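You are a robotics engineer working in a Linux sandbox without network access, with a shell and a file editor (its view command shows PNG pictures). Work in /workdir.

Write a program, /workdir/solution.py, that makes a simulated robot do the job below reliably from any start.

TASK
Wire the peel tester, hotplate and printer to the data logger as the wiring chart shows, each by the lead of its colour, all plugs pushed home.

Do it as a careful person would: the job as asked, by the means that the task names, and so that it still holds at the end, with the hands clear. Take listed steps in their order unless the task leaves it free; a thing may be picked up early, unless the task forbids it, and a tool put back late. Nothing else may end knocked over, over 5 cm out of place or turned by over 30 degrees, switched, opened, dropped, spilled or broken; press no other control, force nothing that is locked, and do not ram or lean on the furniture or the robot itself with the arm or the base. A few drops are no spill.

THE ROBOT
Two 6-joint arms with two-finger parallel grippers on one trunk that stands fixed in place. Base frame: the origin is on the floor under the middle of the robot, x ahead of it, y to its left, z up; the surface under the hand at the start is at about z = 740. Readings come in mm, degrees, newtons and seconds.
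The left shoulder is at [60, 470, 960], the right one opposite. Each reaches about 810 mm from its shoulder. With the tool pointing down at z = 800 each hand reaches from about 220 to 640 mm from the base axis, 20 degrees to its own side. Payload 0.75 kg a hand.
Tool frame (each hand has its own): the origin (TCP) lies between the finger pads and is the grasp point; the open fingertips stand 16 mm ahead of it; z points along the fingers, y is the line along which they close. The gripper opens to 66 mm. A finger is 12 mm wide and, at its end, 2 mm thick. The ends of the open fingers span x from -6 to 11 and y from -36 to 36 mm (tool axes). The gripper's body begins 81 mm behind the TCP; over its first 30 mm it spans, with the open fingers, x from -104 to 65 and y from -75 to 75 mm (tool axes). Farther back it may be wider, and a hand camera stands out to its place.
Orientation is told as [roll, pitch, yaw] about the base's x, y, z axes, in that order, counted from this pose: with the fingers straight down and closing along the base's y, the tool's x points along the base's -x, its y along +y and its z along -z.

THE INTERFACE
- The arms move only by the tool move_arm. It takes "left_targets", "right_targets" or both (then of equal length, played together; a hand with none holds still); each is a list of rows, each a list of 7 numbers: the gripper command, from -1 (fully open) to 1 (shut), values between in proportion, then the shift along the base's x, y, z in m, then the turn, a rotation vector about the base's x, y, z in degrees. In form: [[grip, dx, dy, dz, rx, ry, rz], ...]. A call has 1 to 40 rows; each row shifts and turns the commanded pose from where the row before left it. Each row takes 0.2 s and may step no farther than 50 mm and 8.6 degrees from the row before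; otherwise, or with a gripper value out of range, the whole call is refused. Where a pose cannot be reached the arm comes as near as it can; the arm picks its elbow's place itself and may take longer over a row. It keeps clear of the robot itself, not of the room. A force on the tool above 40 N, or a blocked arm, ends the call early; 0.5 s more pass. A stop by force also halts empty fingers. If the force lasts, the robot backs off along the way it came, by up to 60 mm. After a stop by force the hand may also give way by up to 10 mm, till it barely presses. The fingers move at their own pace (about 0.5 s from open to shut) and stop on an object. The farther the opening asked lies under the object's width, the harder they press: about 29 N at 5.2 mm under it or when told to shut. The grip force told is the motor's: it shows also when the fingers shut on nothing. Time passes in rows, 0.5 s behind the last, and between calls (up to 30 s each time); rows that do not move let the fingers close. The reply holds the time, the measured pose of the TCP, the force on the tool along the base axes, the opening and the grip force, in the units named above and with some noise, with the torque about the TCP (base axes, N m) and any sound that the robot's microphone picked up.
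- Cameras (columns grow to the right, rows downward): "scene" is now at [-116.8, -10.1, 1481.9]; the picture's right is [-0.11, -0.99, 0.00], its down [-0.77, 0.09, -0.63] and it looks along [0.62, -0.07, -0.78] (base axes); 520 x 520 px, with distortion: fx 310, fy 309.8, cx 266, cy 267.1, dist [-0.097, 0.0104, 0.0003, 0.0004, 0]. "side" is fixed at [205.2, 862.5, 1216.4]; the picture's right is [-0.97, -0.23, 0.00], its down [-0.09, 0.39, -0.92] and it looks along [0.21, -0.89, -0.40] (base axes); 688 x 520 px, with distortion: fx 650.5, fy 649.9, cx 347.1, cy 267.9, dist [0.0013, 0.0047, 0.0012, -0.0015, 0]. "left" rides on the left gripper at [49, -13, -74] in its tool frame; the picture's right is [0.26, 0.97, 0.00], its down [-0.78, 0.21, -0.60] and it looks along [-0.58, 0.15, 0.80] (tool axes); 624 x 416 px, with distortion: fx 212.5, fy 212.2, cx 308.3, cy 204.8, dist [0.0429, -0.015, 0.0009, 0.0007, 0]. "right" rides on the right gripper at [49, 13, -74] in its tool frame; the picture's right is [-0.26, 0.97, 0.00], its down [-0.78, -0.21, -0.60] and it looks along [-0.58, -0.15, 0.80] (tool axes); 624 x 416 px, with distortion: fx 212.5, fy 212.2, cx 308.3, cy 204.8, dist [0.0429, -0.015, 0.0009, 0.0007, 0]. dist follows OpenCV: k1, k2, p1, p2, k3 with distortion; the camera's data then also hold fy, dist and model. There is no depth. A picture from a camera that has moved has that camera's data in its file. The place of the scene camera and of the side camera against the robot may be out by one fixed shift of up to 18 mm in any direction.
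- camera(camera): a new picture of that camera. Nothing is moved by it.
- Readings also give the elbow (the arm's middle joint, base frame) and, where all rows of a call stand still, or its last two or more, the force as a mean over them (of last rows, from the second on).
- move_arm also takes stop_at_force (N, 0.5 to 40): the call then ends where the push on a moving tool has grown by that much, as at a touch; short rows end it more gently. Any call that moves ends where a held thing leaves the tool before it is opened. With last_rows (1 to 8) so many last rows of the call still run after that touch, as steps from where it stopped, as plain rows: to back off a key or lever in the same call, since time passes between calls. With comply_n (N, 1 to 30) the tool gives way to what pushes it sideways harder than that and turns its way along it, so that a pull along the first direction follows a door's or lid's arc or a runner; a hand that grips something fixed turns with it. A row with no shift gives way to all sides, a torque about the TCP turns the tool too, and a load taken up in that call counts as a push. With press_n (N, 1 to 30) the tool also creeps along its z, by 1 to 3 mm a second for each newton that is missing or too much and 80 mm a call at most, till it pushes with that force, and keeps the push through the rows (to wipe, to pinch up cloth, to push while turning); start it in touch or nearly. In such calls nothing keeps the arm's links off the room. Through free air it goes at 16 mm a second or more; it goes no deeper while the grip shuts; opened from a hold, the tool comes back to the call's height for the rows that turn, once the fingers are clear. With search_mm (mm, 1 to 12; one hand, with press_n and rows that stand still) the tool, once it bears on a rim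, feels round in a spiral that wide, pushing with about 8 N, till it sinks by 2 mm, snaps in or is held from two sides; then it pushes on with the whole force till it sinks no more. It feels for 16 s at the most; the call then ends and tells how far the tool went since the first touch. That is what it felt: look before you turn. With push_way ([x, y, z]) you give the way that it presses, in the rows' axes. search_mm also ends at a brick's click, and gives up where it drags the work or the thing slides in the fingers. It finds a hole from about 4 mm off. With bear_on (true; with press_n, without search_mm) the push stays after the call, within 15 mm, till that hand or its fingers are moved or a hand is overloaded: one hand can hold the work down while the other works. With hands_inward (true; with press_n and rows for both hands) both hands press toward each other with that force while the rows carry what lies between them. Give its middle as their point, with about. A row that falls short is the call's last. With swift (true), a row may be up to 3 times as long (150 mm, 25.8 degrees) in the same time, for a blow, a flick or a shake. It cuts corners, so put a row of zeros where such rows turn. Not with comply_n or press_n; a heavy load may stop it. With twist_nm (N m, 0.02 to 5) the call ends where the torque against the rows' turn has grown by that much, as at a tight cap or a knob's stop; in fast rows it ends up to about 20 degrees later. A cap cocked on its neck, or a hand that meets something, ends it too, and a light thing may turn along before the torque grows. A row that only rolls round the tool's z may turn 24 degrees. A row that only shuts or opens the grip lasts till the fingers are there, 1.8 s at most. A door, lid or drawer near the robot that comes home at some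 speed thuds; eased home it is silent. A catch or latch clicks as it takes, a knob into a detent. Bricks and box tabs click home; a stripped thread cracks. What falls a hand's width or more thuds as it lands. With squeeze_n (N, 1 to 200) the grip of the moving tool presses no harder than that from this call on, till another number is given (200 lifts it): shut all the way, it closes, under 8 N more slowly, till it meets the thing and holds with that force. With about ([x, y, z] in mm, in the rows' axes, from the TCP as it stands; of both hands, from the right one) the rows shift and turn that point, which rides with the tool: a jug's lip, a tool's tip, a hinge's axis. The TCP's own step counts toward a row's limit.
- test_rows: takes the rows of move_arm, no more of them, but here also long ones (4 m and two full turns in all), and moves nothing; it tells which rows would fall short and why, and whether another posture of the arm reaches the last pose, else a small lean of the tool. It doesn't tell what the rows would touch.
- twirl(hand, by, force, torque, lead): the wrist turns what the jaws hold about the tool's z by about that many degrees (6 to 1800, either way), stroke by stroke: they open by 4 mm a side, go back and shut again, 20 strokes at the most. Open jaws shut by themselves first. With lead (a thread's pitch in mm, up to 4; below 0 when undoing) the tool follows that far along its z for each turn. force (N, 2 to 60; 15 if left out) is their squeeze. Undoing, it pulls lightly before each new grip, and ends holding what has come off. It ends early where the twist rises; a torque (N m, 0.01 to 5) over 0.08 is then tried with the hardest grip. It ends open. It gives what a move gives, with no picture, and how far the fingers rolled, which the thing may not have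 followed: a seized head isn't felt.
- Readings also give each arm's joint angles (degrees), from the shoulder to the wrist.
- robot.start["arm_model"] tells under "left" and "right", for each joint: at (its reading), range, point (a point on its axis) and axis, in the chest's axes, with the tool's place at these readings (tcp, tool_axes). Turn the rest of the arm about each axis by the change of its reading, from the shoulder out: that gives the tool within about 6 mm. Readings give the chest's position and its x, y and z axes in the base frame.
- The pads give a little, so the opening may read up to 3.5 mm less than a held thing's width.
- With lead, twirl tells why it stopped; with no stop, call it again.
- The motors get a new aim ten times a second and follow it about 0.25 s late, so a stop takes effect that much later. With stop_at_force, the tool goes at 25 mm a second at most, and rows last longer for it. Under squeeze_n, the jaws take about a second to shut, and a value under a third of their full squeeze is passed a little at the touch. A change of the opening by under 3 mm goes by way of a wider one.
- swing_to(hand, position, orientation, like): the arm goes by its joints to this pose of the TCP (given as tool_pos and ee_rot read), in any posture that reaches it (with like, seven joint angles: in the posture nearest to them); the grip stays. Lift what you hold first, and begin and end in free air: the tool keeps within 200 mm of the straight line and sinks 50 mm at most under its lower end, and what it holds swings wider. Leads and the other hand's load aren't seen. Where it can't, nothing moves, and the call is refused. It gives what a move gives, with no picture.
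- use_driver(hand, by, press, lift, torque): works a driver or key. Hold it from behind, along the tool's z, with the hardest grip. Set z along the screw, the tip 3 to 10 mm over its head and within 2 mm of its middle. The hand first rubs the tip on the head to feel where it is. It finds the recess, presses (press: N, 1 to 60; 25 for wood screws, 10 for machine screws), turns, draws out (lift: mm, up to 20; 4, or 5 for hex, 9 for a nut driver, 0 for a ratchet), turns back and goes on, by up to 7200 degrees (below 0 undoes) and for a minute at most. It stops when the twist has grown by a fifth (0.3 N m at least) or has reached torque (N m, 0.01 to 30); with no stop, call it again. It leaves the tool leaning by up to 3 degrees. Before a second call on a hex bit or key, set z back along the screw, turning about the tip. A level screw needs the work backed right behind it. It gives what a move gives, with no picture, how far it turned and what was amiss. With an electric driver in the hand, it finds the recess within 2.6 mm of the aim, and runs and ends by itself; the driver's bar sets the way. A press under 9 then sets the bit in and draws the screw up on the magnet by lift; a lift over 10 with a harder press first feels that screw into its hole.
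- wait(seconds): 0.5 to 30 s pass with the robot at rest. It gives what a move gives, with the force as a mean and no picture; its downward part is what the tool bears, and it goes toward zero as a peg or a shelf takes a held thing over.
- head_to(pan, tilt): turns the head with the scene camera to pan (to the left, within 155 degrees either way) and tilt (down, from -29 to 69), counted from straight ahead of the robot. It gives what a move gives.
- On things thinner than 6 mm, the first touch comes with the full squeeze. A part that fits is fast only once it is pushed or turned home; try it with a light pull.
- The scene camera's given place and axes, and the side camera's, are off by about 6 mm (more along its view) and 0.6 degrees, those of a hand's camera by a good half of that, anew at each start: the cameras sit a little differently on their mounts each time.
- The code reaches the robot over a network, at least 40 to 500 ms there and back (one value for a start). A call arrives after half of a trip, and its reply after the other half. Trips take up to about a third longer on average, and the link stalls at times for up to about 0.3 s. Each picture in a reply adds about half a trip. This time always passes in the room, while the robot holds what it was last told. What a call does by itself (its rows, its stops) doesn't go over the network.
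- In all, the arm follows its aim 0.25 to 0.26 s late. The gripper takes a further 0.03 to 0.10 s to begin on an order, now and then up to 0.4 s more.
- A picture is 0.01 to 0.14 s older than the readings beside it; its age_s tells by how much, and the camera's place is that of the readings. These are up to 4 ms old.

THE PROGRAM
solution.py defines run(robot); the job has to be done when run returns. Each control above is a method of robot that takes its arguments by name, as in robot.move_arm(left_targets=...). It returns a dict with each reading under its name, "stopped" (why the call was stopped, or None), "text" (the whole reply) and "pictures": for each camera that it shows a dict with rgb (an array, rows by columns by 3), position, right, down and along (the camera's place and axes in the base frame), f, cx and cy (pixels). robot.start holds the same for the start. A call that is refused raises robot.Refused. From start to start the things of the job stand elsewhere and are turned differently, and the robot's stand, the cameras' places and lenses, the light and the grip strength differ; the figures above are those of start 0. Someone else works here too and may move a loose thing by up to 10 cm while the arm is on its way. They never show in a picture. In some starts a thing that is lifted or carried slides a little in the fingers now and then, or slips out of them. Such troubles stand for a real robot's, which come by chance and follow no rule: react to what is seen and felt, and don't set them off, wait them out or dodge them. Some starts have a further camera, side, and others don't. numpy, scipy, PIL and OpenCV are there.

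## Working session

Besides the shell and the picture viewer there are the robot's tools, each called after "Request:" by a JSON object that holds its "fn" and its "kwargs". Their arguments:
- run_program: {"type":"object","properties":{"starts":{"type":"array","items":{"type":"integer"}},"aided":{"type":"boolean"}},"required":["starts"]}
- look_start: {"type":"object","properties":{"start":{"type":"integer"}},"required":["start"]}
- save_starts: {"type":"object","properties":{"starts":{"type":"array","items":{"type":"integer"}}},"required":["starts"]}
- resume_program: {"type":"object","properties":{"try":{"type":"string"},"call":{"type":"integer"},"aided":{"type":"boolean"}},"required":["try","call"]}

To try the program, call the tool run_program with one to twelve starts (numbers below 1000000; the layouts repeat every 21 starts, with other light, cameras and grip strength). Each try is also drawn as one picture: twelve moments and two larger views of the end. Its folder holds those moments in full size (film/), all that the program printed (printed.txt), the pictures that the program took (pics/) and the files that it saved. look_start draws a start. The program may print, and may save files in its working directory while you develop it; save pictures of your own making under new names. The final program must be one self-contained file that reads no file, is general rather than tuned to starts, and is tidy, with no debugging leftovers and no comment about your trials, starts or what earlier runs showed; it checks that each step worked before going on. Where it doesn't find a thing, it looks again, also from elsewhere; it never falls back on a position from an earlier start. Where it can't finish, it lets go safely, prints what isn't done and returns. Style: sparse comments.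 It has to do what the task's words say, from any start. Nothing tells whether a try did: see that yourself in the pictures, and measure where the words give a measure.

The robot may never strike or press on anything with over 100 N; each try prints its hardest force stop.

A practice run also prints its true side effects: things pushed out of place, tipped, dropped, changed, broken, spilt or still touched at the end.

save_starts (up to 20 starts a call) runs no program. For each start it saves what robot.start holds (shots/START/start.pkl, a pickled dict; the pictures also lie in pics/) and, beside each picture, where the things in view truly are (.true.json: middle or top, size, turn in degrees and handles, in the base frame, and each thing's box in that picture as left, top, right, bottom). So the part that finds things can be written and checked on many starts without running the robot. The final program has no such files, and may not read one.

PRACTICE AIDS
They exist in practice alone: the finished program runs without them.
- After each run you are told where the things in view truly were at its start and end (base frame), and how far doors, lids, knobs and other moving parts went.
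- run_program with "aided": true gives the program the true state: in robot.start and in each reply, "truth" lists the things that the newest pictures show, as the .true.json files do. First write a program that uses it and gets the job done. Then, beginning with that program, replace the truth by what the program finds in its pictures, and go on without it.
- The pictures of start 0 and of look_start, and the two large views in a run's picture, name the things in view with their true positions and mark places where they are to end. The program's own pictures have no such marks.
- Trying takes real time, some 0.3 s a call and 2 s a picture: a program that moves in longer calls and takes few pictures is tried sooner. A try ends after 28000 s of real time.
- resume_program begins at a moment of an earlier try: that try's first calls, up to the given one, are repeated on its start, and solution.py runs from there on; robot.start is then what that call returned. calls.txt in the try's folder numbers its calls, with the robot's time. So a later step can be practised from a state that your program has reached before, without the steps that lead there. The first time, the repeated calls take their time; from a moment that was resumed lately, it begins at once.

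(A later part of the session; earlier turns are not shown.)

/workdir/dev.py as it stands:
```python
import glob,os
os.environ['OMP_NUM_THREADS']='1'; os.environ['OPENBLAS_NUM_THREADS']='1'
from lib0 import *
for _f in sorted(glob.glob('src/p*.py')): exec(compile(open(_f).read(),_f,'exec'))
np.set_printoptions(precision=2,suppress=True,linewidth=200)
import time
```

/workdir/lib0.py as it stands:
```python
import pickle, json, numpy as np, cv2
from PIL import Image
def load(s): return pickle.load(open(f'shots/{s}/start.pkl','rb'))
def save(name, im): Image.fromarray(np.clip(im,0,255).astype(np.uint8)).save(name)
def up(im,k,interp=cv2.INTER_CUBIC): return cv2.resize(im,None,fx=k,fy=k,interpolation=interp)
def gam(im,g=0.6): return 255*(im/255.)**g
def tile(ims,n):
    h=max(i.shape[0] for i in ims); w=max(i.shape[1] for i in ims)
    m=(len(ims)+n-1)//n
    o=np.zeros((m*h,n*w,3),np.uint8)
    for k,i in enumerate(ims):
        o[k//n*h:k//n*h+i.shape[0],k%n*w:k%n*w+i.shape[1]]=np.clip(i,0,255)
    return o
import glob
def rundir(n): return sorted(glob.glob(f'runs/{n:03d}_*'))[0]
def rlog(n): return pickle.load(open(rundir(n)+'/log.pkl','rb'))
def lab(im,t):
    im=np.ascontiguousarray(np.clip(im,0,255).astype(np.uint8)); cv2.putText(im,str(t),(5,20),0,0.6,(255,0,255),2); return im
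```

```bash
cd /workdir; cat src/p2_panel.py; cat base.py exl.py ex3.py
```

```text
# ---------------------------------------------------------------- front panels

# Stroke font, 28 units high: advance width and polylines of each letter.
FONT = {
    'A': (29.6, '4.5,2.5 13,25 16.5,25 25,2.5|8,9.5 22,9.5'),
    'B': (29.6, '6,2.5 6,25.5 19,25.5 23.5,23 23,18 19,14.5 6,14.5|19,15 24.5,11 25,5 19,2 6,2.5'),
    'C': (29.6, '25,22.5 20.5,25.5 13,26 7,23 4.5,14 7,5.5 13.5,2 20.5,2.5 25,6'),
    'D': (29.6, '5.5,2.5 5.5,25.5 16,25.5 22.5,22.5 25.5,14 22.5,5.5 16.5,2.5 5.5,2.5'),
    'E': (27.3, '22.5,26 5.5,25.5 5.5,2.5 23,2|5.5,14 21,14'),
    'G': (31.9, '25.5,22.5 21,25.5 14,26.5 7,23 4,14 7,5 14,2 21,2 26.5,5.5 27,11.5 20,12.5'),
    'H': (29.6, '6,2.5 6,25.5|24,2.5 24,25.5|6,14.5 24,14.5'),
    'I': (11.4, '5.5,2 5.5,26'),
    'L': (25.0, '6,25.5 5.5,2.5 21,2'),
    'M': (34.1, '5.5,3 6,25.5 8,25.5 17,3.5 26.5,25 28,25.5 28.5,3'),
    'N': (29.6, '5.5,2.5 5.5,25.5 7.5,25 21.5,3 24,2.5 24.5,25.5'),
    'O': (31.9, '14,26 7,23 4,14 7.5,4.5 16,1.5 24.5,4.5 28,14 25,23 18,26 14,26'),
    'P': (27.3, '6,2.5 5.5,25.5 18,25.5 22.5,22.5 23,16 18.5,12.5 5.5,12'),
    'R': (29.6, '5.5,2.5 5.5,25 18.5,25.5 24,22.5 24,17 19.5,12.5 5.5,13|17,12.5 24,2.5'),
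    'S': (27.3, '22.5,24 18,26 9,25.5 5,21.5 7,17 21.5,12.5 24,7 18.5,2 9.5,2.5 5,5'),
    'T': (25.0, '3.5,25.5 21.5,25.5|12.5,25.5 12.5,2.5'),
    'U': (29.6, '5,25.5 5.5,8 8,3.5 15,2 21.5,4 24,8.5 24,25.5'),
    'V': (27.3, '4,25.5 13,2.5 14.5,2.5 23.5,25.5'),
    '1': (22.8, '5.5,23 11,25 12.5,25.5 12.5,2.5|5.5,2.5 18.5,2.5'),
    '2': (22.8, '4.5,23 9,26 15,25.5 18,21.5 16.5,16.5 6.5,7.5 4,3 18,2.5'),
    '3': (22.8, '4.5,23.5 8.5,26 15,25.5 18,21.5 15,15 10.5,14.5|15,14 19,7.5 15.5,2.5 8.5,2 4,5'),
    ' ': (11.4, ''),
}
KERNING = {'AT': -3, 'TA': -3, 'AV': -3, 'A ': -2.3, 'L ': -0.7, ' T': -0.7}

# A panel's frame: origin in its middle at socket height, x into it, z up; u = -y runs to the right.
# Plate width, foot of the red stripe, height of the labels, the name's place and size, and
# for each socket its label, place, kind and letter size.
LOGGER = 'DATA LOGGER'
PANELS = {
    'PEEL TESTER': (248, 25.2, 17.15, (-22.3, 7.65),
                    [('LOAD', -40, 'jack', 8.0), ('TRAVEL', 20, 'jack', 5.75), ('MOTOR', 80, 'barrel', 6.1)]),
    LOGGER: (258, 30, 21.25, (-21.65, 7.45),
             [('CH 1', -105, 'jack', 9.53), ('CH 2', -63, 'jack', 9.53), ('CH 3', -21, 'jack', 9.53),
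              ('OUT 1', 21, 'barrel', 7.73), ('OUT 2', 63, 'barrel', 7.73), ('NET', 105, 'net', 9.76)]),
    'HOTPLATE': (128, 25.2, 17.15, (-22.3, 7.65), [('PROBE', -32, 'jack', 6.34), ('HEATER', 32, 'barrel', 5.58)]),
    'PRINTER': (88, 25.2, 17.15, (-22.3, 7.8), [('DATA', 0, 'net', 8.58)]),
}
SOCKETS = {label: (name, u, kind) for name, panel in PANELS.items() for label, u, kind, _ in panel[4]}
SOCKET_HEIGHT = 35.
FINE = 8


def write(image, text, x, y, size, shade):
    starts = np.cumsum([0] + [FONT[c][0] + KERNING.get(text[i:i + 2], 0) for i, c in enumerate(text)])
    k = size / 28
    for c, start in zip(text, starts - starts[-1] / 2):
        for stroke in filter(None, FONT[c][1].split('|')):
            p = np.array([point.split(',') for point in stroke.split()], float)
            line = np.c_[x + k * (p[:, 0] + start), y - k * (p[:, 1] - 14)]
            cv2.polylines(image, [np.rint(16 * line).astype(np.int32)], False, shade,
                          max(1, round(5.5 * k - 1)), cv2.LINE_AA, 4)


def plane_grid(half_u, half_v, step, u0=0., v0=0.):
    nu, nv = round(half_u / step), round(half_v / step)
    u, v = np.meshgrid(u0 + step * np.arange(-nu, nu + 1), v0 - step * np.arange(-nv, nv + 1))
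    return np.stack([np.zeros_like(u), -u, v], -1)


class Panel:
    def __init__(self, name):
        self.name = name
        self.width, stripe, label_v, (name_v, name_size), sockets = PANELS[name]
        grid = plane_grid(self.width / 2, 36, 1 / FINE)
        u, v = -grid[..., 1], grid[..., 2]
        self.origin = np.array([u.shape[1] - 1, u.shape[0] - 1]) / 2
        image = np.full(u.shape, 250, np.uint8)
        image[(v > stripe) & (v < stripe + 2.8)] = 75
        write(image, name, *self.spot(-0.2, name_v), FINE * name_size, 92)
        half = 0.43 * name_size * len(name)
        self.patches = [(x, name_v + 0.5, 8, 6) for x in np.linspace(6 - half, half - 6, 2 + int(half // 8))]
        for label, x, kind, size in sockets:
            write(image, label, *self.spot(x - 0.15, label_v), FINE * size, 60)
            if kind == 'net':
                image[(abs(u - x) < 9.5) & (abs(v) < 9.5)] = 135
                image[(abs(u - x) < 6.3) & (abs(v) < 4.3)] = 30
            else:
                image[np.hypot(u - x, v) < 7] = 135
                image[np.hypot(u - x, v) < (2 if kind == 'jack' else 3)] = 20
            self.patches += [(x, 0, 11, 11), (x - 9, label_v, 9, 7), (x + 9, label_v, 9, 7)]
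        self.image = image.astype(np.float32)
        self.blurred = {}

    def spot(self, u, v):
        return self.origin[0] + FINE * u, self.origin[1] - FINE * v

    def template(self, grid, blur):
        blur = round(blur * 4) / 4 or 0.25
        if blur not in self.blurred:
            self.blurred[blur] = cv2.GaussianBlur(self.image, (0, 0), blur * FINE)
        x, y = self.spot(-grid[..., 1], grid[..., 2])
        return cv2.remap(self.blurred[blur], x.astype(np.float32), y.astype(np.float32), cv2.INTER_LINEAR,
                         borderMode=cv2.BORDER_REPLICATE)


def correlate(image, free, template, share):
    """Normalised correlation over the free pixels, where these hold that share of the template's pattern."""
    t = template - template.mean()
    i = (image - (image * free).sum() / (free.sum() + 1)) * free
    one = np.ones_like(t)
    n, st, stt, si, sii, sit = (cv2.matchTemplate(a.astype(np.float32), b, cv2.TM_CCORR) for a, b in
                                ((free, one), (free, t), (free, t * t), (i, one), (i * i, one), (i, t)))
    n = np.maximum(n, 1)
    var_t, var_i = np.maximum(stt - st * st / n, 0), np.maximum(sii - si * si / n, 0)
    score = (sit - st * si / n) / np.sqrt(var_t * (var_i + n) + 1e-6)
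    return np.where(var_t > share * (t * t).sum(), score, -1), var_t / (t * t).sum()


def flatten(view, frame, grid):
    uv = view.project(frame @ grid)
    return view.at(uv).mean(-1), (view.at(uv, view.free) > 0.99).astype(np.float32)


def search_panel(view, panel, frame, reach_u, depths):
    """Looks for the panel around frame. Gives the score and the frame that fit best."""
    step = 1.5
    template = panel.template(plane_grid(panel.width / 2 - 2, 28, step), 1.75)
    template = template - cv2.GaussianBlur(template, (0, 0), 5)
    grid = plane_grid(panel.width / 2 + reach_u, 65, step)
    best = (-1, frame)
    for depth, roll, yaw in itertools.product(depths, (-6, -3, 0, 3, 6), (-12, -6, 0, 6, 12)):
        guess = frame.nudged([depth, 0, 0, 0, 0, yaw]).nudged([0, 0, 0, roll, 0, 0])
        image, free = flatten(view, guess, grid)
        image = cv2.GaussianBlur(np.log(image + 10) * free, (0, 0), 1) / (cv2.GaussianBlur(free, (0, 0), 1) + 1e-3)
        image -= cv2.GaussianBlur(image * free, (0, 0), 5) / (cv2.GaussianBlur(free, (0, 0), 5) + 1e-3)
        score, seen = correlate(100 * np.clip(image, -0.4, 0.25), free, template, 0.4)
        _, top, _, (x, y) = cv2.minMaxLoc(score * seen ** 0.3)
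        if top > best[0]:
            best = (top, guess @ Pose(grid[y + template.shape[0] // 2, x + template.shape[1] // 2]))
    return best


def match_patches(view, panel, frame, reach, patches=None):
    """Points of the panel, and the pixels at which they show."""
    points, pixels = [], []
    for u, v, half_u, half_v in patches or panel.patches:
        c = view.pose.inv() @ (frame @ [0, -u, v])
        if not view.at(view.pixels(c[None]), np.ones_like(view.free))[0] > 0.99:
            continue
        grain = 1 / np.linalg.svd((view.slopes(c) @ view.pose.R.T @ frame.R)[:, 1:])[1]
        if grain[1] > 2.6:
            continue
        step = max(1 / 3, reach / 12)
        template = panel.template(plane_grid(half_u, half_v, step, u, v), max(0.4 * grain.sum(), step))
        margin = round(reach / step)
        grid = plane_grid((round(half_u / step) + margin) * step, (round(half_v / step) + margin) * step, step, u, v)
        score, _ = correlate(*flatten(view, frame, grid), template, 0.45)
        _, top, _, (x, y) = cv2.minMaxLoc(score)
        around = score[max(y - 1, 0):y + 2, max(x - 1, 0):x + 2]
        if top < 0.8 or around.size < 9 or around.min() < 0:
            continue
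        slope = np.array([around[1, 2] - around[1, 0], around[2, 1] - around[0, 1]]) / 2
        mixed = (around[0, 0] + around[2, 2] - around[0, 2] - around[2, 0]) / 4
        bend = np.array([[around[1, 0] + around[1, 2] - 2 * top, mixed], [mixed, around[0, 1] + around[2, 1] - 2 * top]])
        if np.linalg.eigvalsh(bend)[1] > -0.012 * step ** 2:
            continue
        du, dv = step * (np.array([x, y]) - margin - np.linalg.solve(bend, slope))
        points.append([0, -u, v])
        pixels.append(view.project(frame @ [0, -u - du, v - dv]))
    return np.array(points, float).reshape(-1, 3), np.array(pixels).reshape(-1, 2)


def fit_points(view, frame, points, pixels, spread):
    """Moves frame so that its points show at the pixels. Gives it, its information matrix and the inliers."""
    guess, stiffness = frame, np.diag(1 / np.square(spread))
    for scale in (8, 4, 2, 1, 0.6, 0.6):
        to_camera = view.pose.inv() @ frame
        c = to_camera @ points
        miss = pixels - view.pixels(c)
        weight = 1 / (1 + (miss ** 2).sum(1) / scale ** 2) ** 2
        J = (view.slopes(c) @ to_camera.R @ motion_slopes(points)).reshape(-1, 6)
        JW = J.T * np.repeat(weight, 2) / 0.2 ** 2
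        frame = frame.nudged(np.linalg.solve(JW @ J + stiffness, JW @ miss.ravel() + stiffness @ frame.nudge_to(guess)))
    return frame, JW @ J, weight > 0.25


def track_panel(view, panel, frame, reaches, spread):
    """The panel's frame as this view shows it, with its information matrix and the count of patches."""
    for reach in reaches:
        points, pixels = match_patches(view, panel, frame, reach)
        if len(points) == 0:
            return frame, None, 0
        frame, information, inliers = fit_points(view, frame, points, pixels, spread)
    return frame, information, int(inliers.sum())

import numpy as np, cv2, pickle, time
from scipy.spatial.transform import Rotation as Rot
R0 = np.diag([-1., 1., -1.])
def rpy(r): return Rot.from_euler('xyz', r, degrees=True).as_matrix() @ R0
def rv(R): return np.degrees(Rot.from_matrix(R).as_rotvec())
def mat(v): return Rot.from_rotvec(np.radians(v)).as_matrix()
def toolR(yaw, tilt): return mat([0,0,yaw]) @ mat([0,-tilt,0]) @ R0
class X:
    def __init__(s, robot):
        s.robot = robot; s.r = robot.start; s.log = []
        s.cmd = {h: s.pose(h) for h in ('left','right')}
        s.g = {'left': -1., 'right': -1.}
    def pose(s, h): return np.array(s.r[h+'_tool_pos']), rpy(s.r[h+'_ee_rot'])
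    def go(s, h, p=None, R=None, open=None, hold=2, step=30, **kw):
        p0, Rr = s.cmd[h]
        p = p0 if p is None else np.array(p, float); R = Rr if R is None else R
        if open is not None: s.g[h] = 1 - open/33
        g = s.g[h]
        d = p-p0; w = rv(R @ Rr.T)
        n = int(max(1, np.ceil(np.linalg.norm(d)/step), np.ceil(np.linalg.norm(w)/7)))
        rows = [[g, *(d/n/1000), *(w/n)]]*n + [[g,0,0,0,0,0,0]]*hold
        t=time.time()
        r = s.robot.move_arm(**{h+'_targets': [[float(x) for x in q] for q in rows]}, **kw)
        s.cmd[h] = (p, R); s.r = r
        pp, RR = s.pose(h)
        print(h, 'cmd', np.round(p,1), 'err', np.round(pp-p,1), np.round(rv(RR@R.T),1), 'F', r[h+'_contact_force'], r[h+'_moment'], 'op', r[h+'_opening'], r[h+'_gripper_force'], r['stopped'], r['clock'], 'wall %.1f'%(time.time()-t))
        if r['stopped'] or kw: print('   ', [l for l in r['text'].split('\n') if not l.startswith(('left_','right_','chest','head','clock'))])
        return r
    def pic(s, c):
        r = s.robot.camera(camera=c)
        s.log.append(dict(cam=c, pic=r['pictures'][c], truth=r.get('truth'), state={k:v for k,v in s.r.items() if k not in('pictures','truth','text')}, cmd=dict(s.cmd)))
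        print('pic', len(s.log)-1, c)
        return r
    def plugs(s, name):
        return [t for t in s.r['truth'] if t['name']==name+' plug'] if isinstance(s.r['truth'], list) else s.r['truth']
    def dump(s): pickle.dump(s.log, open('log.pkl','wb'))
def run(robot):
    x = X(robot)
    x.go('right', [330, -330, 950], toolR(0, 0))
    x.go('left', [330, 330, 950], toolR(0, 0))
    for h, ys in (('left', (330, 270, 210, 130, 60, 0, -50)), ('right', (-370, -310, -240, -170, -90, -20, 30))):
        for y in ys:
            x.go(h, [490, y, 840], toolR(0, 58)); x.pic(h)
        s = 1 if h=='left' else -1
        for y in (s*60, s*250):
            for yaw, tilt, px, z in ((0,30,440,830),(25,20,420,810),(-25,20,420,810),(0,0,450,800),(0,15,350,900)):
                x.go(h, [px, y, z], toolR(yaw, tilt)); x.pic(h)
        x.go(h, [330, s*330, 950], toolR(0, 0))
    h='left'
    p=np.array([480., 60, 790]); 
    x.go(h, p+[-30,0,30], toolR(0,25)); x.go(h, p); x.pic(h)
    for ax in range(3):
        for d in (2,2,2,2,-2,-2,-2,-2,-2,-2,-2,2,2,2):
            p[ax]+=d; x.go(h, p, hold=1); x.pic(h)
    x.dump()
```

```bash
cd /workdir; cat cal1.py; cat t1.py; ls start0/pics shots/0 shots/0/pics; python3 -c "
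from lib0 import *
s=load(0)
for k,v in s.items():
    if k not in ('pictures',): print(k, str(v)[:600])
"
```

```text
from lib0 import *
from cam import *
from kin import *
from scipy.optimize import least_squares
np.set_printoptions(precision=2,suppress=True,linewidth=200)
P=pickle.load(open('panels0.pkl','rb'))
Ls={r:pickle.load(open(f'runs/005_start{r}/log.pkl','rb')) for r in (21,0)}
devs=list(P); D=[]
arms=[(r,h) for r in (21,0) for h in ('left','right')]
KK={(r,h):Kin(load(r),h) for r,h in arms}
for d in devs:
    for (r,i),(R,p) in P[d]['poses'].items():
        l=Ls[r][i]; h=l['cam']; K=KK[r,h]; c=Cam(l['pic'])
        q=np.array(l['state'][h+'_joint angles'])[J6]
        pt,Rt=np.array(l['state'][h+'_tool_pos']),rpy(l['state'][h+'_ee_rot'])
        q,_=K.ik(pt,Rt,q); pt,Rt,J=K.fk(q,True)
        D.append(dict(d=devs.index(d),a=arms.index((r,h)),i=i,R=R,p=p,c=c,J=J,pt=pt,Rt=Rt,q=q,K=K,Rm=Rt.T@c.R,pm=Rt.T@(c.p-pt)))
print(D[0]['pm'],D[0]['Rm'],D[-1]['pm'],D[-1]['Rm'])
o0=np.array([[530,73,778,0,0,0],[520,335,777,0,0,0],[546,-234,773,0,0,0],[516,-402,776,0,0,0]],float)
ctr=np.array([[0,-90,0],[0,-50,0],[0,-30,0],[0,0,0]])
def res(x,show=False,grav=True):
    O=o0+x[:24].reshape(4,6); sc=1+x[24:28]/100; A=x[28:].reshape(4,-1); r=[]
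    for e in D:
        a=A[e['a']]; J=e['J']
        tau=J[2]*57.3/500-(np.cross(J[3:].T,e['Rt'][:,2]*100)[:,2])/500
        pt,Rt=e['K'].fk(e['q']+a[:6]-(a[12:18]*tau if grav else 0))
        Rc=Rt@mat(a[9:12])@e['Rm']; pc=pt+Rt@(e['pm']+a[6:9])
        o=O[e['d']]; Rp=mat([0,0,o[5]])@mat([o[3],0,0])
        s=sc[e['d']]; c=ctr[e['d']]
        m1=Rc.T@(o[:3]+Rp@c*s-pc); m2=e['R'].T@(c-e['p'])*s
        w=rv(Rp@e['R']@Rc.T)
        k=min(1,150/np.linalg.norm(m2))**2
        r+=list(k*(m1-m2)/1.)+list(k*w/0.5)
        if show: print(devs[e['d']],arms[e['a']],e['i'],m1-m2,w,round(np.linalg.norm(m2)))
    for a in A: r+=list(a[:6]/3)+list(a[6:9]/3)+list(a[9:12]/.4)+list(a[12:]/3)
    r+=list(x[:24].reshape(4,6)[:,4])
    return np.array(r)
for grav in (False,True):
    s=least_squares(res,np.zeros(28+4*18),loss='soft_l1',max_nfev=25,kwargs=dict(grav=grav)); x=s.x
    print(s.cost); print(o0+x[:24].reshape(4,6),x[24:28]); print(x[28:].reshape(4,-1))
res(x,True)
exec(open('dev.py').read())
P={n:Panel(n) for n in PANELS}
save('v/a.png',tile([np.repeat(cv2.resize(p.image,None,fx=.4,fy=.4,interpolation=cv2.INTER_AREA)[...,None],3,2) for p in P.values()],2))
L=pickle.load(open('runs/005_start0/log.pkl','rb'))
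for i,n in ((5,LOGGER),(7,LOGGER),(11,LOGGER),(22,LOGGER),(24,LOGGER),(1,'PEEL TESTER'),(12,'PEEL TESTER'),(18,'HOTPLATE'),(18,'PRINTER'),(31,'PRINTER'),(1,'HOTPLATE')):
    v=View(L[i]['pic']); t=time.time()
    s,f=search_panel(v,P[n],level([530,v.pose.p[1],775],0),200,np.arange(-40,41,13))
    t1=time.time()
    f2,I,k=track_panel(v,P[n],f,(8,4,2,2),[20,20,20,6,6,6])
    print(i,n,round(s,2),f.p,f2.p,turn_of(f2.R),k,len(P[n].patches),'%.1f %.1f'%(t1-t,time.time()-t1))
shots/0:
pics
start.pkl

shots/0/pics:
000_left.json
000_left.png
000_left.true.json
000_right.json
000_right.png
000_right.true.json
000_scene.json
000_scene.png
000_scene.true.json
000_side.json
000_side.png
000_side.true.json

start0/pics:
000_left.json
000_left.png
000_right.json
000_right.png
000_scene.json
000_scene.png
000_side.json
000_side.png
stopped None
text clock: 0.0
left_tool_pos: [343.3, 80.9, 981.7]
left_ee_rot: [0.9, 0.6, -0.2]
left_contact_force: [0.3, -0.6, 1.1]
left_moment: [-0.03, 0.03, 0.03]
left_opening: 66.0
left_gripper_force: 0.1
left_joint angles: [54.0, 26.2, 0.0, 67.9, 0.0, 87.0, 53.7]
left_elbow: [169.1, 317.8, 1201.6]
right_tool_pos: [386.3, -246.7, 1026.9]
right_ee_rot: [-0.4, 0.8, 0.2]
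right_contact_force: [-0.6, 0.4, 0.7]
right_moment: [-0.01, 0.02, -0.02]
right_opening: 66.0
right_gripper_force: 0.0
right_joint angles: [34.3, 7.7, 0.0, 86.6, 0.2, 86.6, 34.1]
right_elbow: [142.1, -416.6, 1245.8]
chest position: [-0.1, 0.1, 9
clock 0.0
left_tool_pos [343.3, 80.9, 981.7]
left_ee_rot [0.9, 0.6, -0.2]
left_contact_force [0.3, -0.6, 1.1]
left_moment [-0.03, 0.03, 0.03]
left_opening 66.0
left_gripper_force 0.1
left_joint angles [54.0, 26.2, 0.0, 67.9, 0.0, 87.0, 53.7]
left_elbow [169.1, 317.8, 1201.6]
right_tool_pos [386.3, -246.7, 1026.9]
right_ee_rot [-0.4, 0.8, 0.2]
right_contact_force [-0.6, 0.4, 0.7]
right_moment [-0.01, 0.02, -0.02]
right_opening 66.0
right_gripper_force 0.0
right_joint angles [34.3, 7.7, 0.0, 86.6, 0.2, 86.6, 34.1]
right_elbow [142.1, -416.6, 1245.8]
chest position [-0.1, 0.1, 959.8]
chest axes [[1.0, 0.0, 0.0], [0.0, 1.0, 0.0], [0.0, 0.0, 1.0]]
head pan, tilt [-6.4, 51.2]
arm_model {'left': {'at': [53.98, 26.19, 0.01, 67.93, -0.02, 86.97, 53.73], 'range': [[-175.0, 175.0], [-104.0, 70.0], [0.0, 0.0], [2.0, 178.0], [-175.0, 175.0], [-105.0, 126.0], [-175.0, 175.0]], 'point': [[60.0, 470.0, -48.0], [60.0, 470.0, 0.0], [60.0, 470.0, 0.0], [169.3, 319.7, 242.9], [286.6, 158.3, 228.5], [345.2, 77.6, 221.4], [344.1, 79.3, 116.6]], 'axis': [[0.0, 0.0, -1.0], [0.8089, 0.588, 0.0], [0.0, 0.0, 0.0], [0.8089, 0.588, 0.0], [-0.5865, 0.8068, 0.0719], [0.8089, 0.588, 0.0003], [0.0109, -0.0156, 0.9998]], 'slides': [False, False, False, False, False, False, False], 'tcp': [343.1, 80.8, 
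```

View /workdir/start0/pics/000_scene.png

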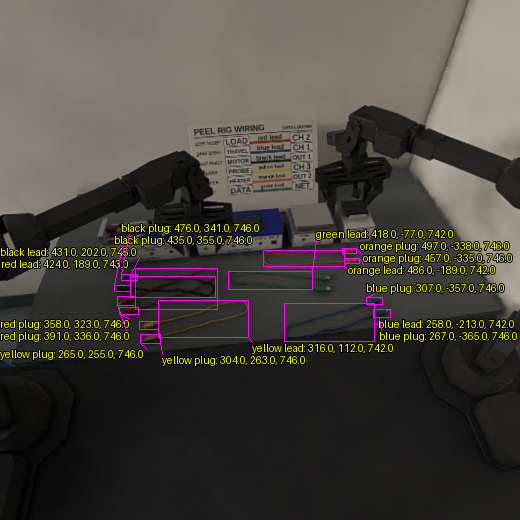

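View /workdir/start0/pics/000_side.png

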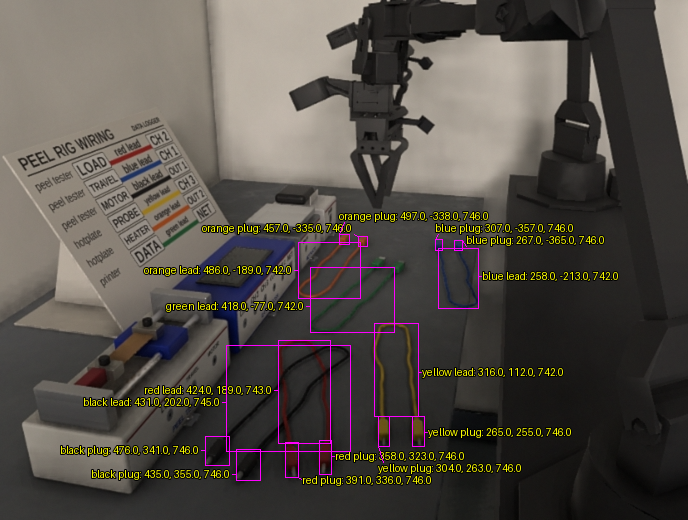

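```bash
cd /workdir; cat > st1.py <<'E'
exec(open('dev.py').read())
for s in range(21):
    T={}
    for f in glob.glob(f'shots/{s}/pics/*.true.json'):
        t=json.load(open(f))
        t=t if isinstance(t,list) else t.get('things',t)
        for e in t:
            if 'plug' in e['name']:
                c=e.get('centre',e.get('middle'))
                T[(e['name'][:3],round(c[0]),round(c[1]))]=(round(c[2]),round(e.get('yaw',0)),round(e.get('tilt',0)))
    st=load(s)
    print(s,'side' in st['pictures'],np.array(st['chest position']),' '.join(f'{k[0]}({k[1]},{k[2]},{v[0]}|{v[1]})' for k,v in sorted(T.items())))
E
python3 st1.py; head -c 1200 shots/0/pics/000_scene.true.json
```

```text
0 True [ -0.1   0.1 959.8] bla(435,355,746|-6) bla(476,341,746|-4) blu(267,-365,746|-169) blu(307,-357,746|-169) ora(457,-335,746|176) ora(497,-338,746|176) red(358,323,746|11) red(391,336,746|24) yel(265,255,746|12) yel(304,263,746|12)
1 True [ -0.   -0.1 960.1] bla(457,306,746|-29) bla(492,285,746|-28) blu(273,-289,746|-177) blu(313,-287,746|-177) ora(460,-354,746|167) ora(499,-363,746|167) red(444,401,746|3) red(484,404,746|3) yel(339,355,746|4) yel(378,359,746|4)
2 True [ -0.    0.2 960. ] bla(452,206,746|24) bla(488,223,746|24) blu(357,-463,746|154) blu(393,-480,746|154) ora(423,-272,747|157) ora(460,-288,746|157) red(446,347,746|-14) red(483,333,746|-24) yel(316,286,746|3) yel(353,287,746|-5)
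3 True [ -0.    0.1 960.1] bla(434,324,746|-6) bla(474,319,746|-6) blu(286,-212,746|170) blu(326,-214,746|-180) ora(422,-214,746|-169) ora(460,-205,746|-159) red(416,209,746|9) red(455,215,746|9) yel(258,315,746|6) yel(297,319,746|3)
4 True [  0.1   0.  959.9] bla(435,407,746|1) bla(475,408,746|1) blu(294,-222,746|-160) blu(332,-208,746|-160) ora(463,-269,746|-157) ora(492,-250,746|-159) red(368,281,746|-8) red(408,275,746|-8) yel(311,439,746|-24) yel(347,422,746|-24)
5 True [ -0.    0.  960.1] bla(408,336,746|-11) bla(446,297,746|12) blu(363,-383,746|-147) blu(396,-361,746|-147) ora(376,-155,746|179) ora(416,-156,746|179) red(325,390,746|-5) red(365,386,746|-5) yel(235,431,746|-4) yel(275,428,746|-4)
6 True [ -0.1  -0.1 959.9] bla(426,219,747|-14) bla(469,213,746|-12) blu(258,-267,746|-177) blu(298,-265,746|-177) ora(430,-219,746|166) ora(469,-228,746|166) red(258,232,746|-10) red(298,225,746|-10) yel(312,306,746|7) yel(345,335,746|23)
7 True [ -0.   -0.  960.1] bla(432,315,746|-11) bla(471,308,746|-11) blu(304,-125,746|-171) blu(344,-119,746|-171) ora(454,-248,746|166) ora(493,-258,746|166) red(390,449,746|26) red(426,467,746|26) yel(286,475,746|-14) yel(325,465,746|-14)
8 True [  0.    0.1 960. ] bla(438,269,746|3) bla(478,271,746|3) blu(277,-162,746|155) blu(315,-181,746|146) ora(458,-244,746|-158) ora(496,-230,746|-158) red(384,370,746|-40) red(405,338,746|-32) yel(260,367,746|19) yel(289,365,746|17)
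9 True [  0.  -0. 960.] bla(459,314,746|-6) bla(499,309,746|-6) blu(298,-212,746|148) blu(327,-239,746|155) ora(451,-313,746|133) ora(491,-319,746|177) red(441,413,746|-20) red(479,399,746|-20) yel(340,244,746|3) yel(380,246,746|4)
10 True [  0.1   0.  959.9] bla(449,246,746|4) bla(489,249,746|4) blu(284,-332,746|-173) blu(324,-327,746|-173) ora(459,-278,747|-165) ora(497,-267,746|-177) red(424,409,746|30) red(458,429,746|30) yel(341,424,746|3) yel(381,427,746|3)
11 True [  0.   -0.1 960. ] bla(438,212,746|-25) bla(474,195,746|-25) blu(259,-181,746|176) blu(273,-182,746|180) ora(438,-321,747|-154) ora(490,-286,747|-136) red(353,342,746|-7) red(393,338,746|-7) yel(254,276,746|-1) yel(294,276,746|-1)
12 True [  0.1   0.2 960. ] bla(469,376,746|7) bla(508,381,746|7) blu(296,-235,746|155) blu(332,-252,746|154) ora(439,-369,746|-177) ora(479,-367,746|-177) red(361,265,746|30) red(396,285,746|29) yel(370,431,746|-32) yel(404,410,746|-32)
13 True [ -0.   -0.2 959.9] bla(461,303,746|5) bla(501,307,746|5) blu(267,-349,746|156) blu(309,-345,746|152) ora(460,-358,746|149) ora(494,-379,746|149) red(352,267,746|-2) red(395,263,746|-5) yel(377,374,746|-17) yel(413,356,746|-17)
14 True [  0.   -0.  960.1] bla(444,234,746|9) bla(483,240,746|9) blu(397,-505,746|-169) blu(436,-497,746|-169) ora(435,-316,746|-168) ora(473,-303,746|-161) red(425,311,746|3) red(465,313,746|3) yel(297,297,746|1) yel(337,298,746|1)
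15 True [  0.   -0.2 960.1] bla(451,294,746|14) bla(488,299,746|9) blu(274,-211,746|-172) blu(313,-205,746|-172) ora(437,-133,746|163) ora(475,-144,746|163) red(387,421,746|7) red(427,425,746|5) yel(266,361,746|12) yel(305,370,746|12)
16 True [  0.   -0.2 960.1] bla(455,393,746|-1) bla(495,393,746|-1) blu(277,-226,746|172) blu(308,-259,746|158) ora(441,-292,746|-159) ora(478,-277,746|-158) red(354,253,746|-12) red(393,245,746|-12) yel(365,429,746|-33) yel(399,407,746|-33)
17 True [  0.1   0.  960.1] bla(388,236,746|-21) bla(426,221,746|-21) blu(298,-424,746|-178) blu(338,-423,746|-178) ora(364,-254,747|175) ora(404,-257,746|175) red(388,362,746|-21) red(425,347,746|-21) yel(206,225,746|5) yel(246,229,746|5)
18 True [  0.1   0.1 960. ] bla(437,363,746|10) bla(476,370,746|10) blu(283,-225,746|-172) blu(325,-224,746|179) ora(449,-377,746|-169) ora(489,-369,746|-169) red(347,200,746|11) red(386,208,746|11) yel(267,337,746|20) yel(304,350,746|20)
19 True [  0.1   0.1 959.8] bla(468,375,746|7) bla(508,380,746|7) blu(277,-345,746|-170) blu(316,-338,746|-170) ora(459,-319,746|163) ora(497,-331,746|163) red(372,330,746|33) red(406,352,746|33) yel(285,254,746|4) yel(325,257,746|4)
20 True [  0.   -0.1 960.1] bla(439,360,746|-26) bla(475,343,746|-26) blu(274,-146,746|156) blu(311,-163,746|156) ora(457,-183,746|169) ora(496,-190,746|169) red(455,461,746|14) red(494,471,746|14) yel(255,399,746|-3) yel(295,397,746|-3)
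{"time_s": 0.0, "things": [{"name": "red lead", "centre": [424.0, 189.0, 743.0], "corners": [[362.0, 300.0, 746.0], [447.0, 81.0, 742.0], [480.0, 92.0, 742.0], [401.0, 314.0, 747.0]], "top_z": 747.0, "box": [135, 268, 217, 309]}, {"name": "red plug", "centre": [358.0, 323.0, 746.0], "size": [12.0, 12.0, 52.0], "yaw": 11.0, "tilt": 90, "foot_top_z": [740.0, 752.0], "box": [119, 307, 138, 314]}, {"name": "red plug", "centre": [391.0, 336.0, 746.0], "size": [12.0, 12.0, 52.0], "yaw": 24.0, "tilt": 88, "foot_top_z": [740.0, 753.0], "box": [117, 296, 135, 305]}, {"name": "blue lead", "centre": [258.0, -213.0, 742.0], "corners": [[220.0, -106.0, 742.0], [263.0, -341.0, 746.0], [302.0, -334.0, 746.0], [248.0, -97.0, 742.0]], "top_z": 746.0, "box": [284, 303, 374, 341]}, {"name": "blue plug", "centre": [267.0, -365.0, 746.0], "size": [12.0, 12.0, 52.0], "yaw": -169.0, "tilt": 90, "foot_top_z": [740.0, 752.0], "box": [373, 309, 390, 317]}, {"name": "blue plug", "centre": [307.0, -357.0, 746.0], "size": [12.0, 12.0, 52.0], "yaw": -169.0, "tilt": 90, "foot_top_z": [740.0, 752.0], "box": [366, 297, 382, 304]}, {"name": "black lead", "centre": [431.0, 202.0, 745.0], "corners": [[385.0, 98.0, 74
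```

```bash
cd /workdir; python3 -c "
from lib0 import *
ims=[]
for s in range(12):
    p=load(s)['pictures']['scene']['rgb']
    ims.append(lab(gam(up(p[170:380,60:460],1.25),0.55),s))
save('v/a.png',tile(ims,3))
"
```

```text
(no output)
```

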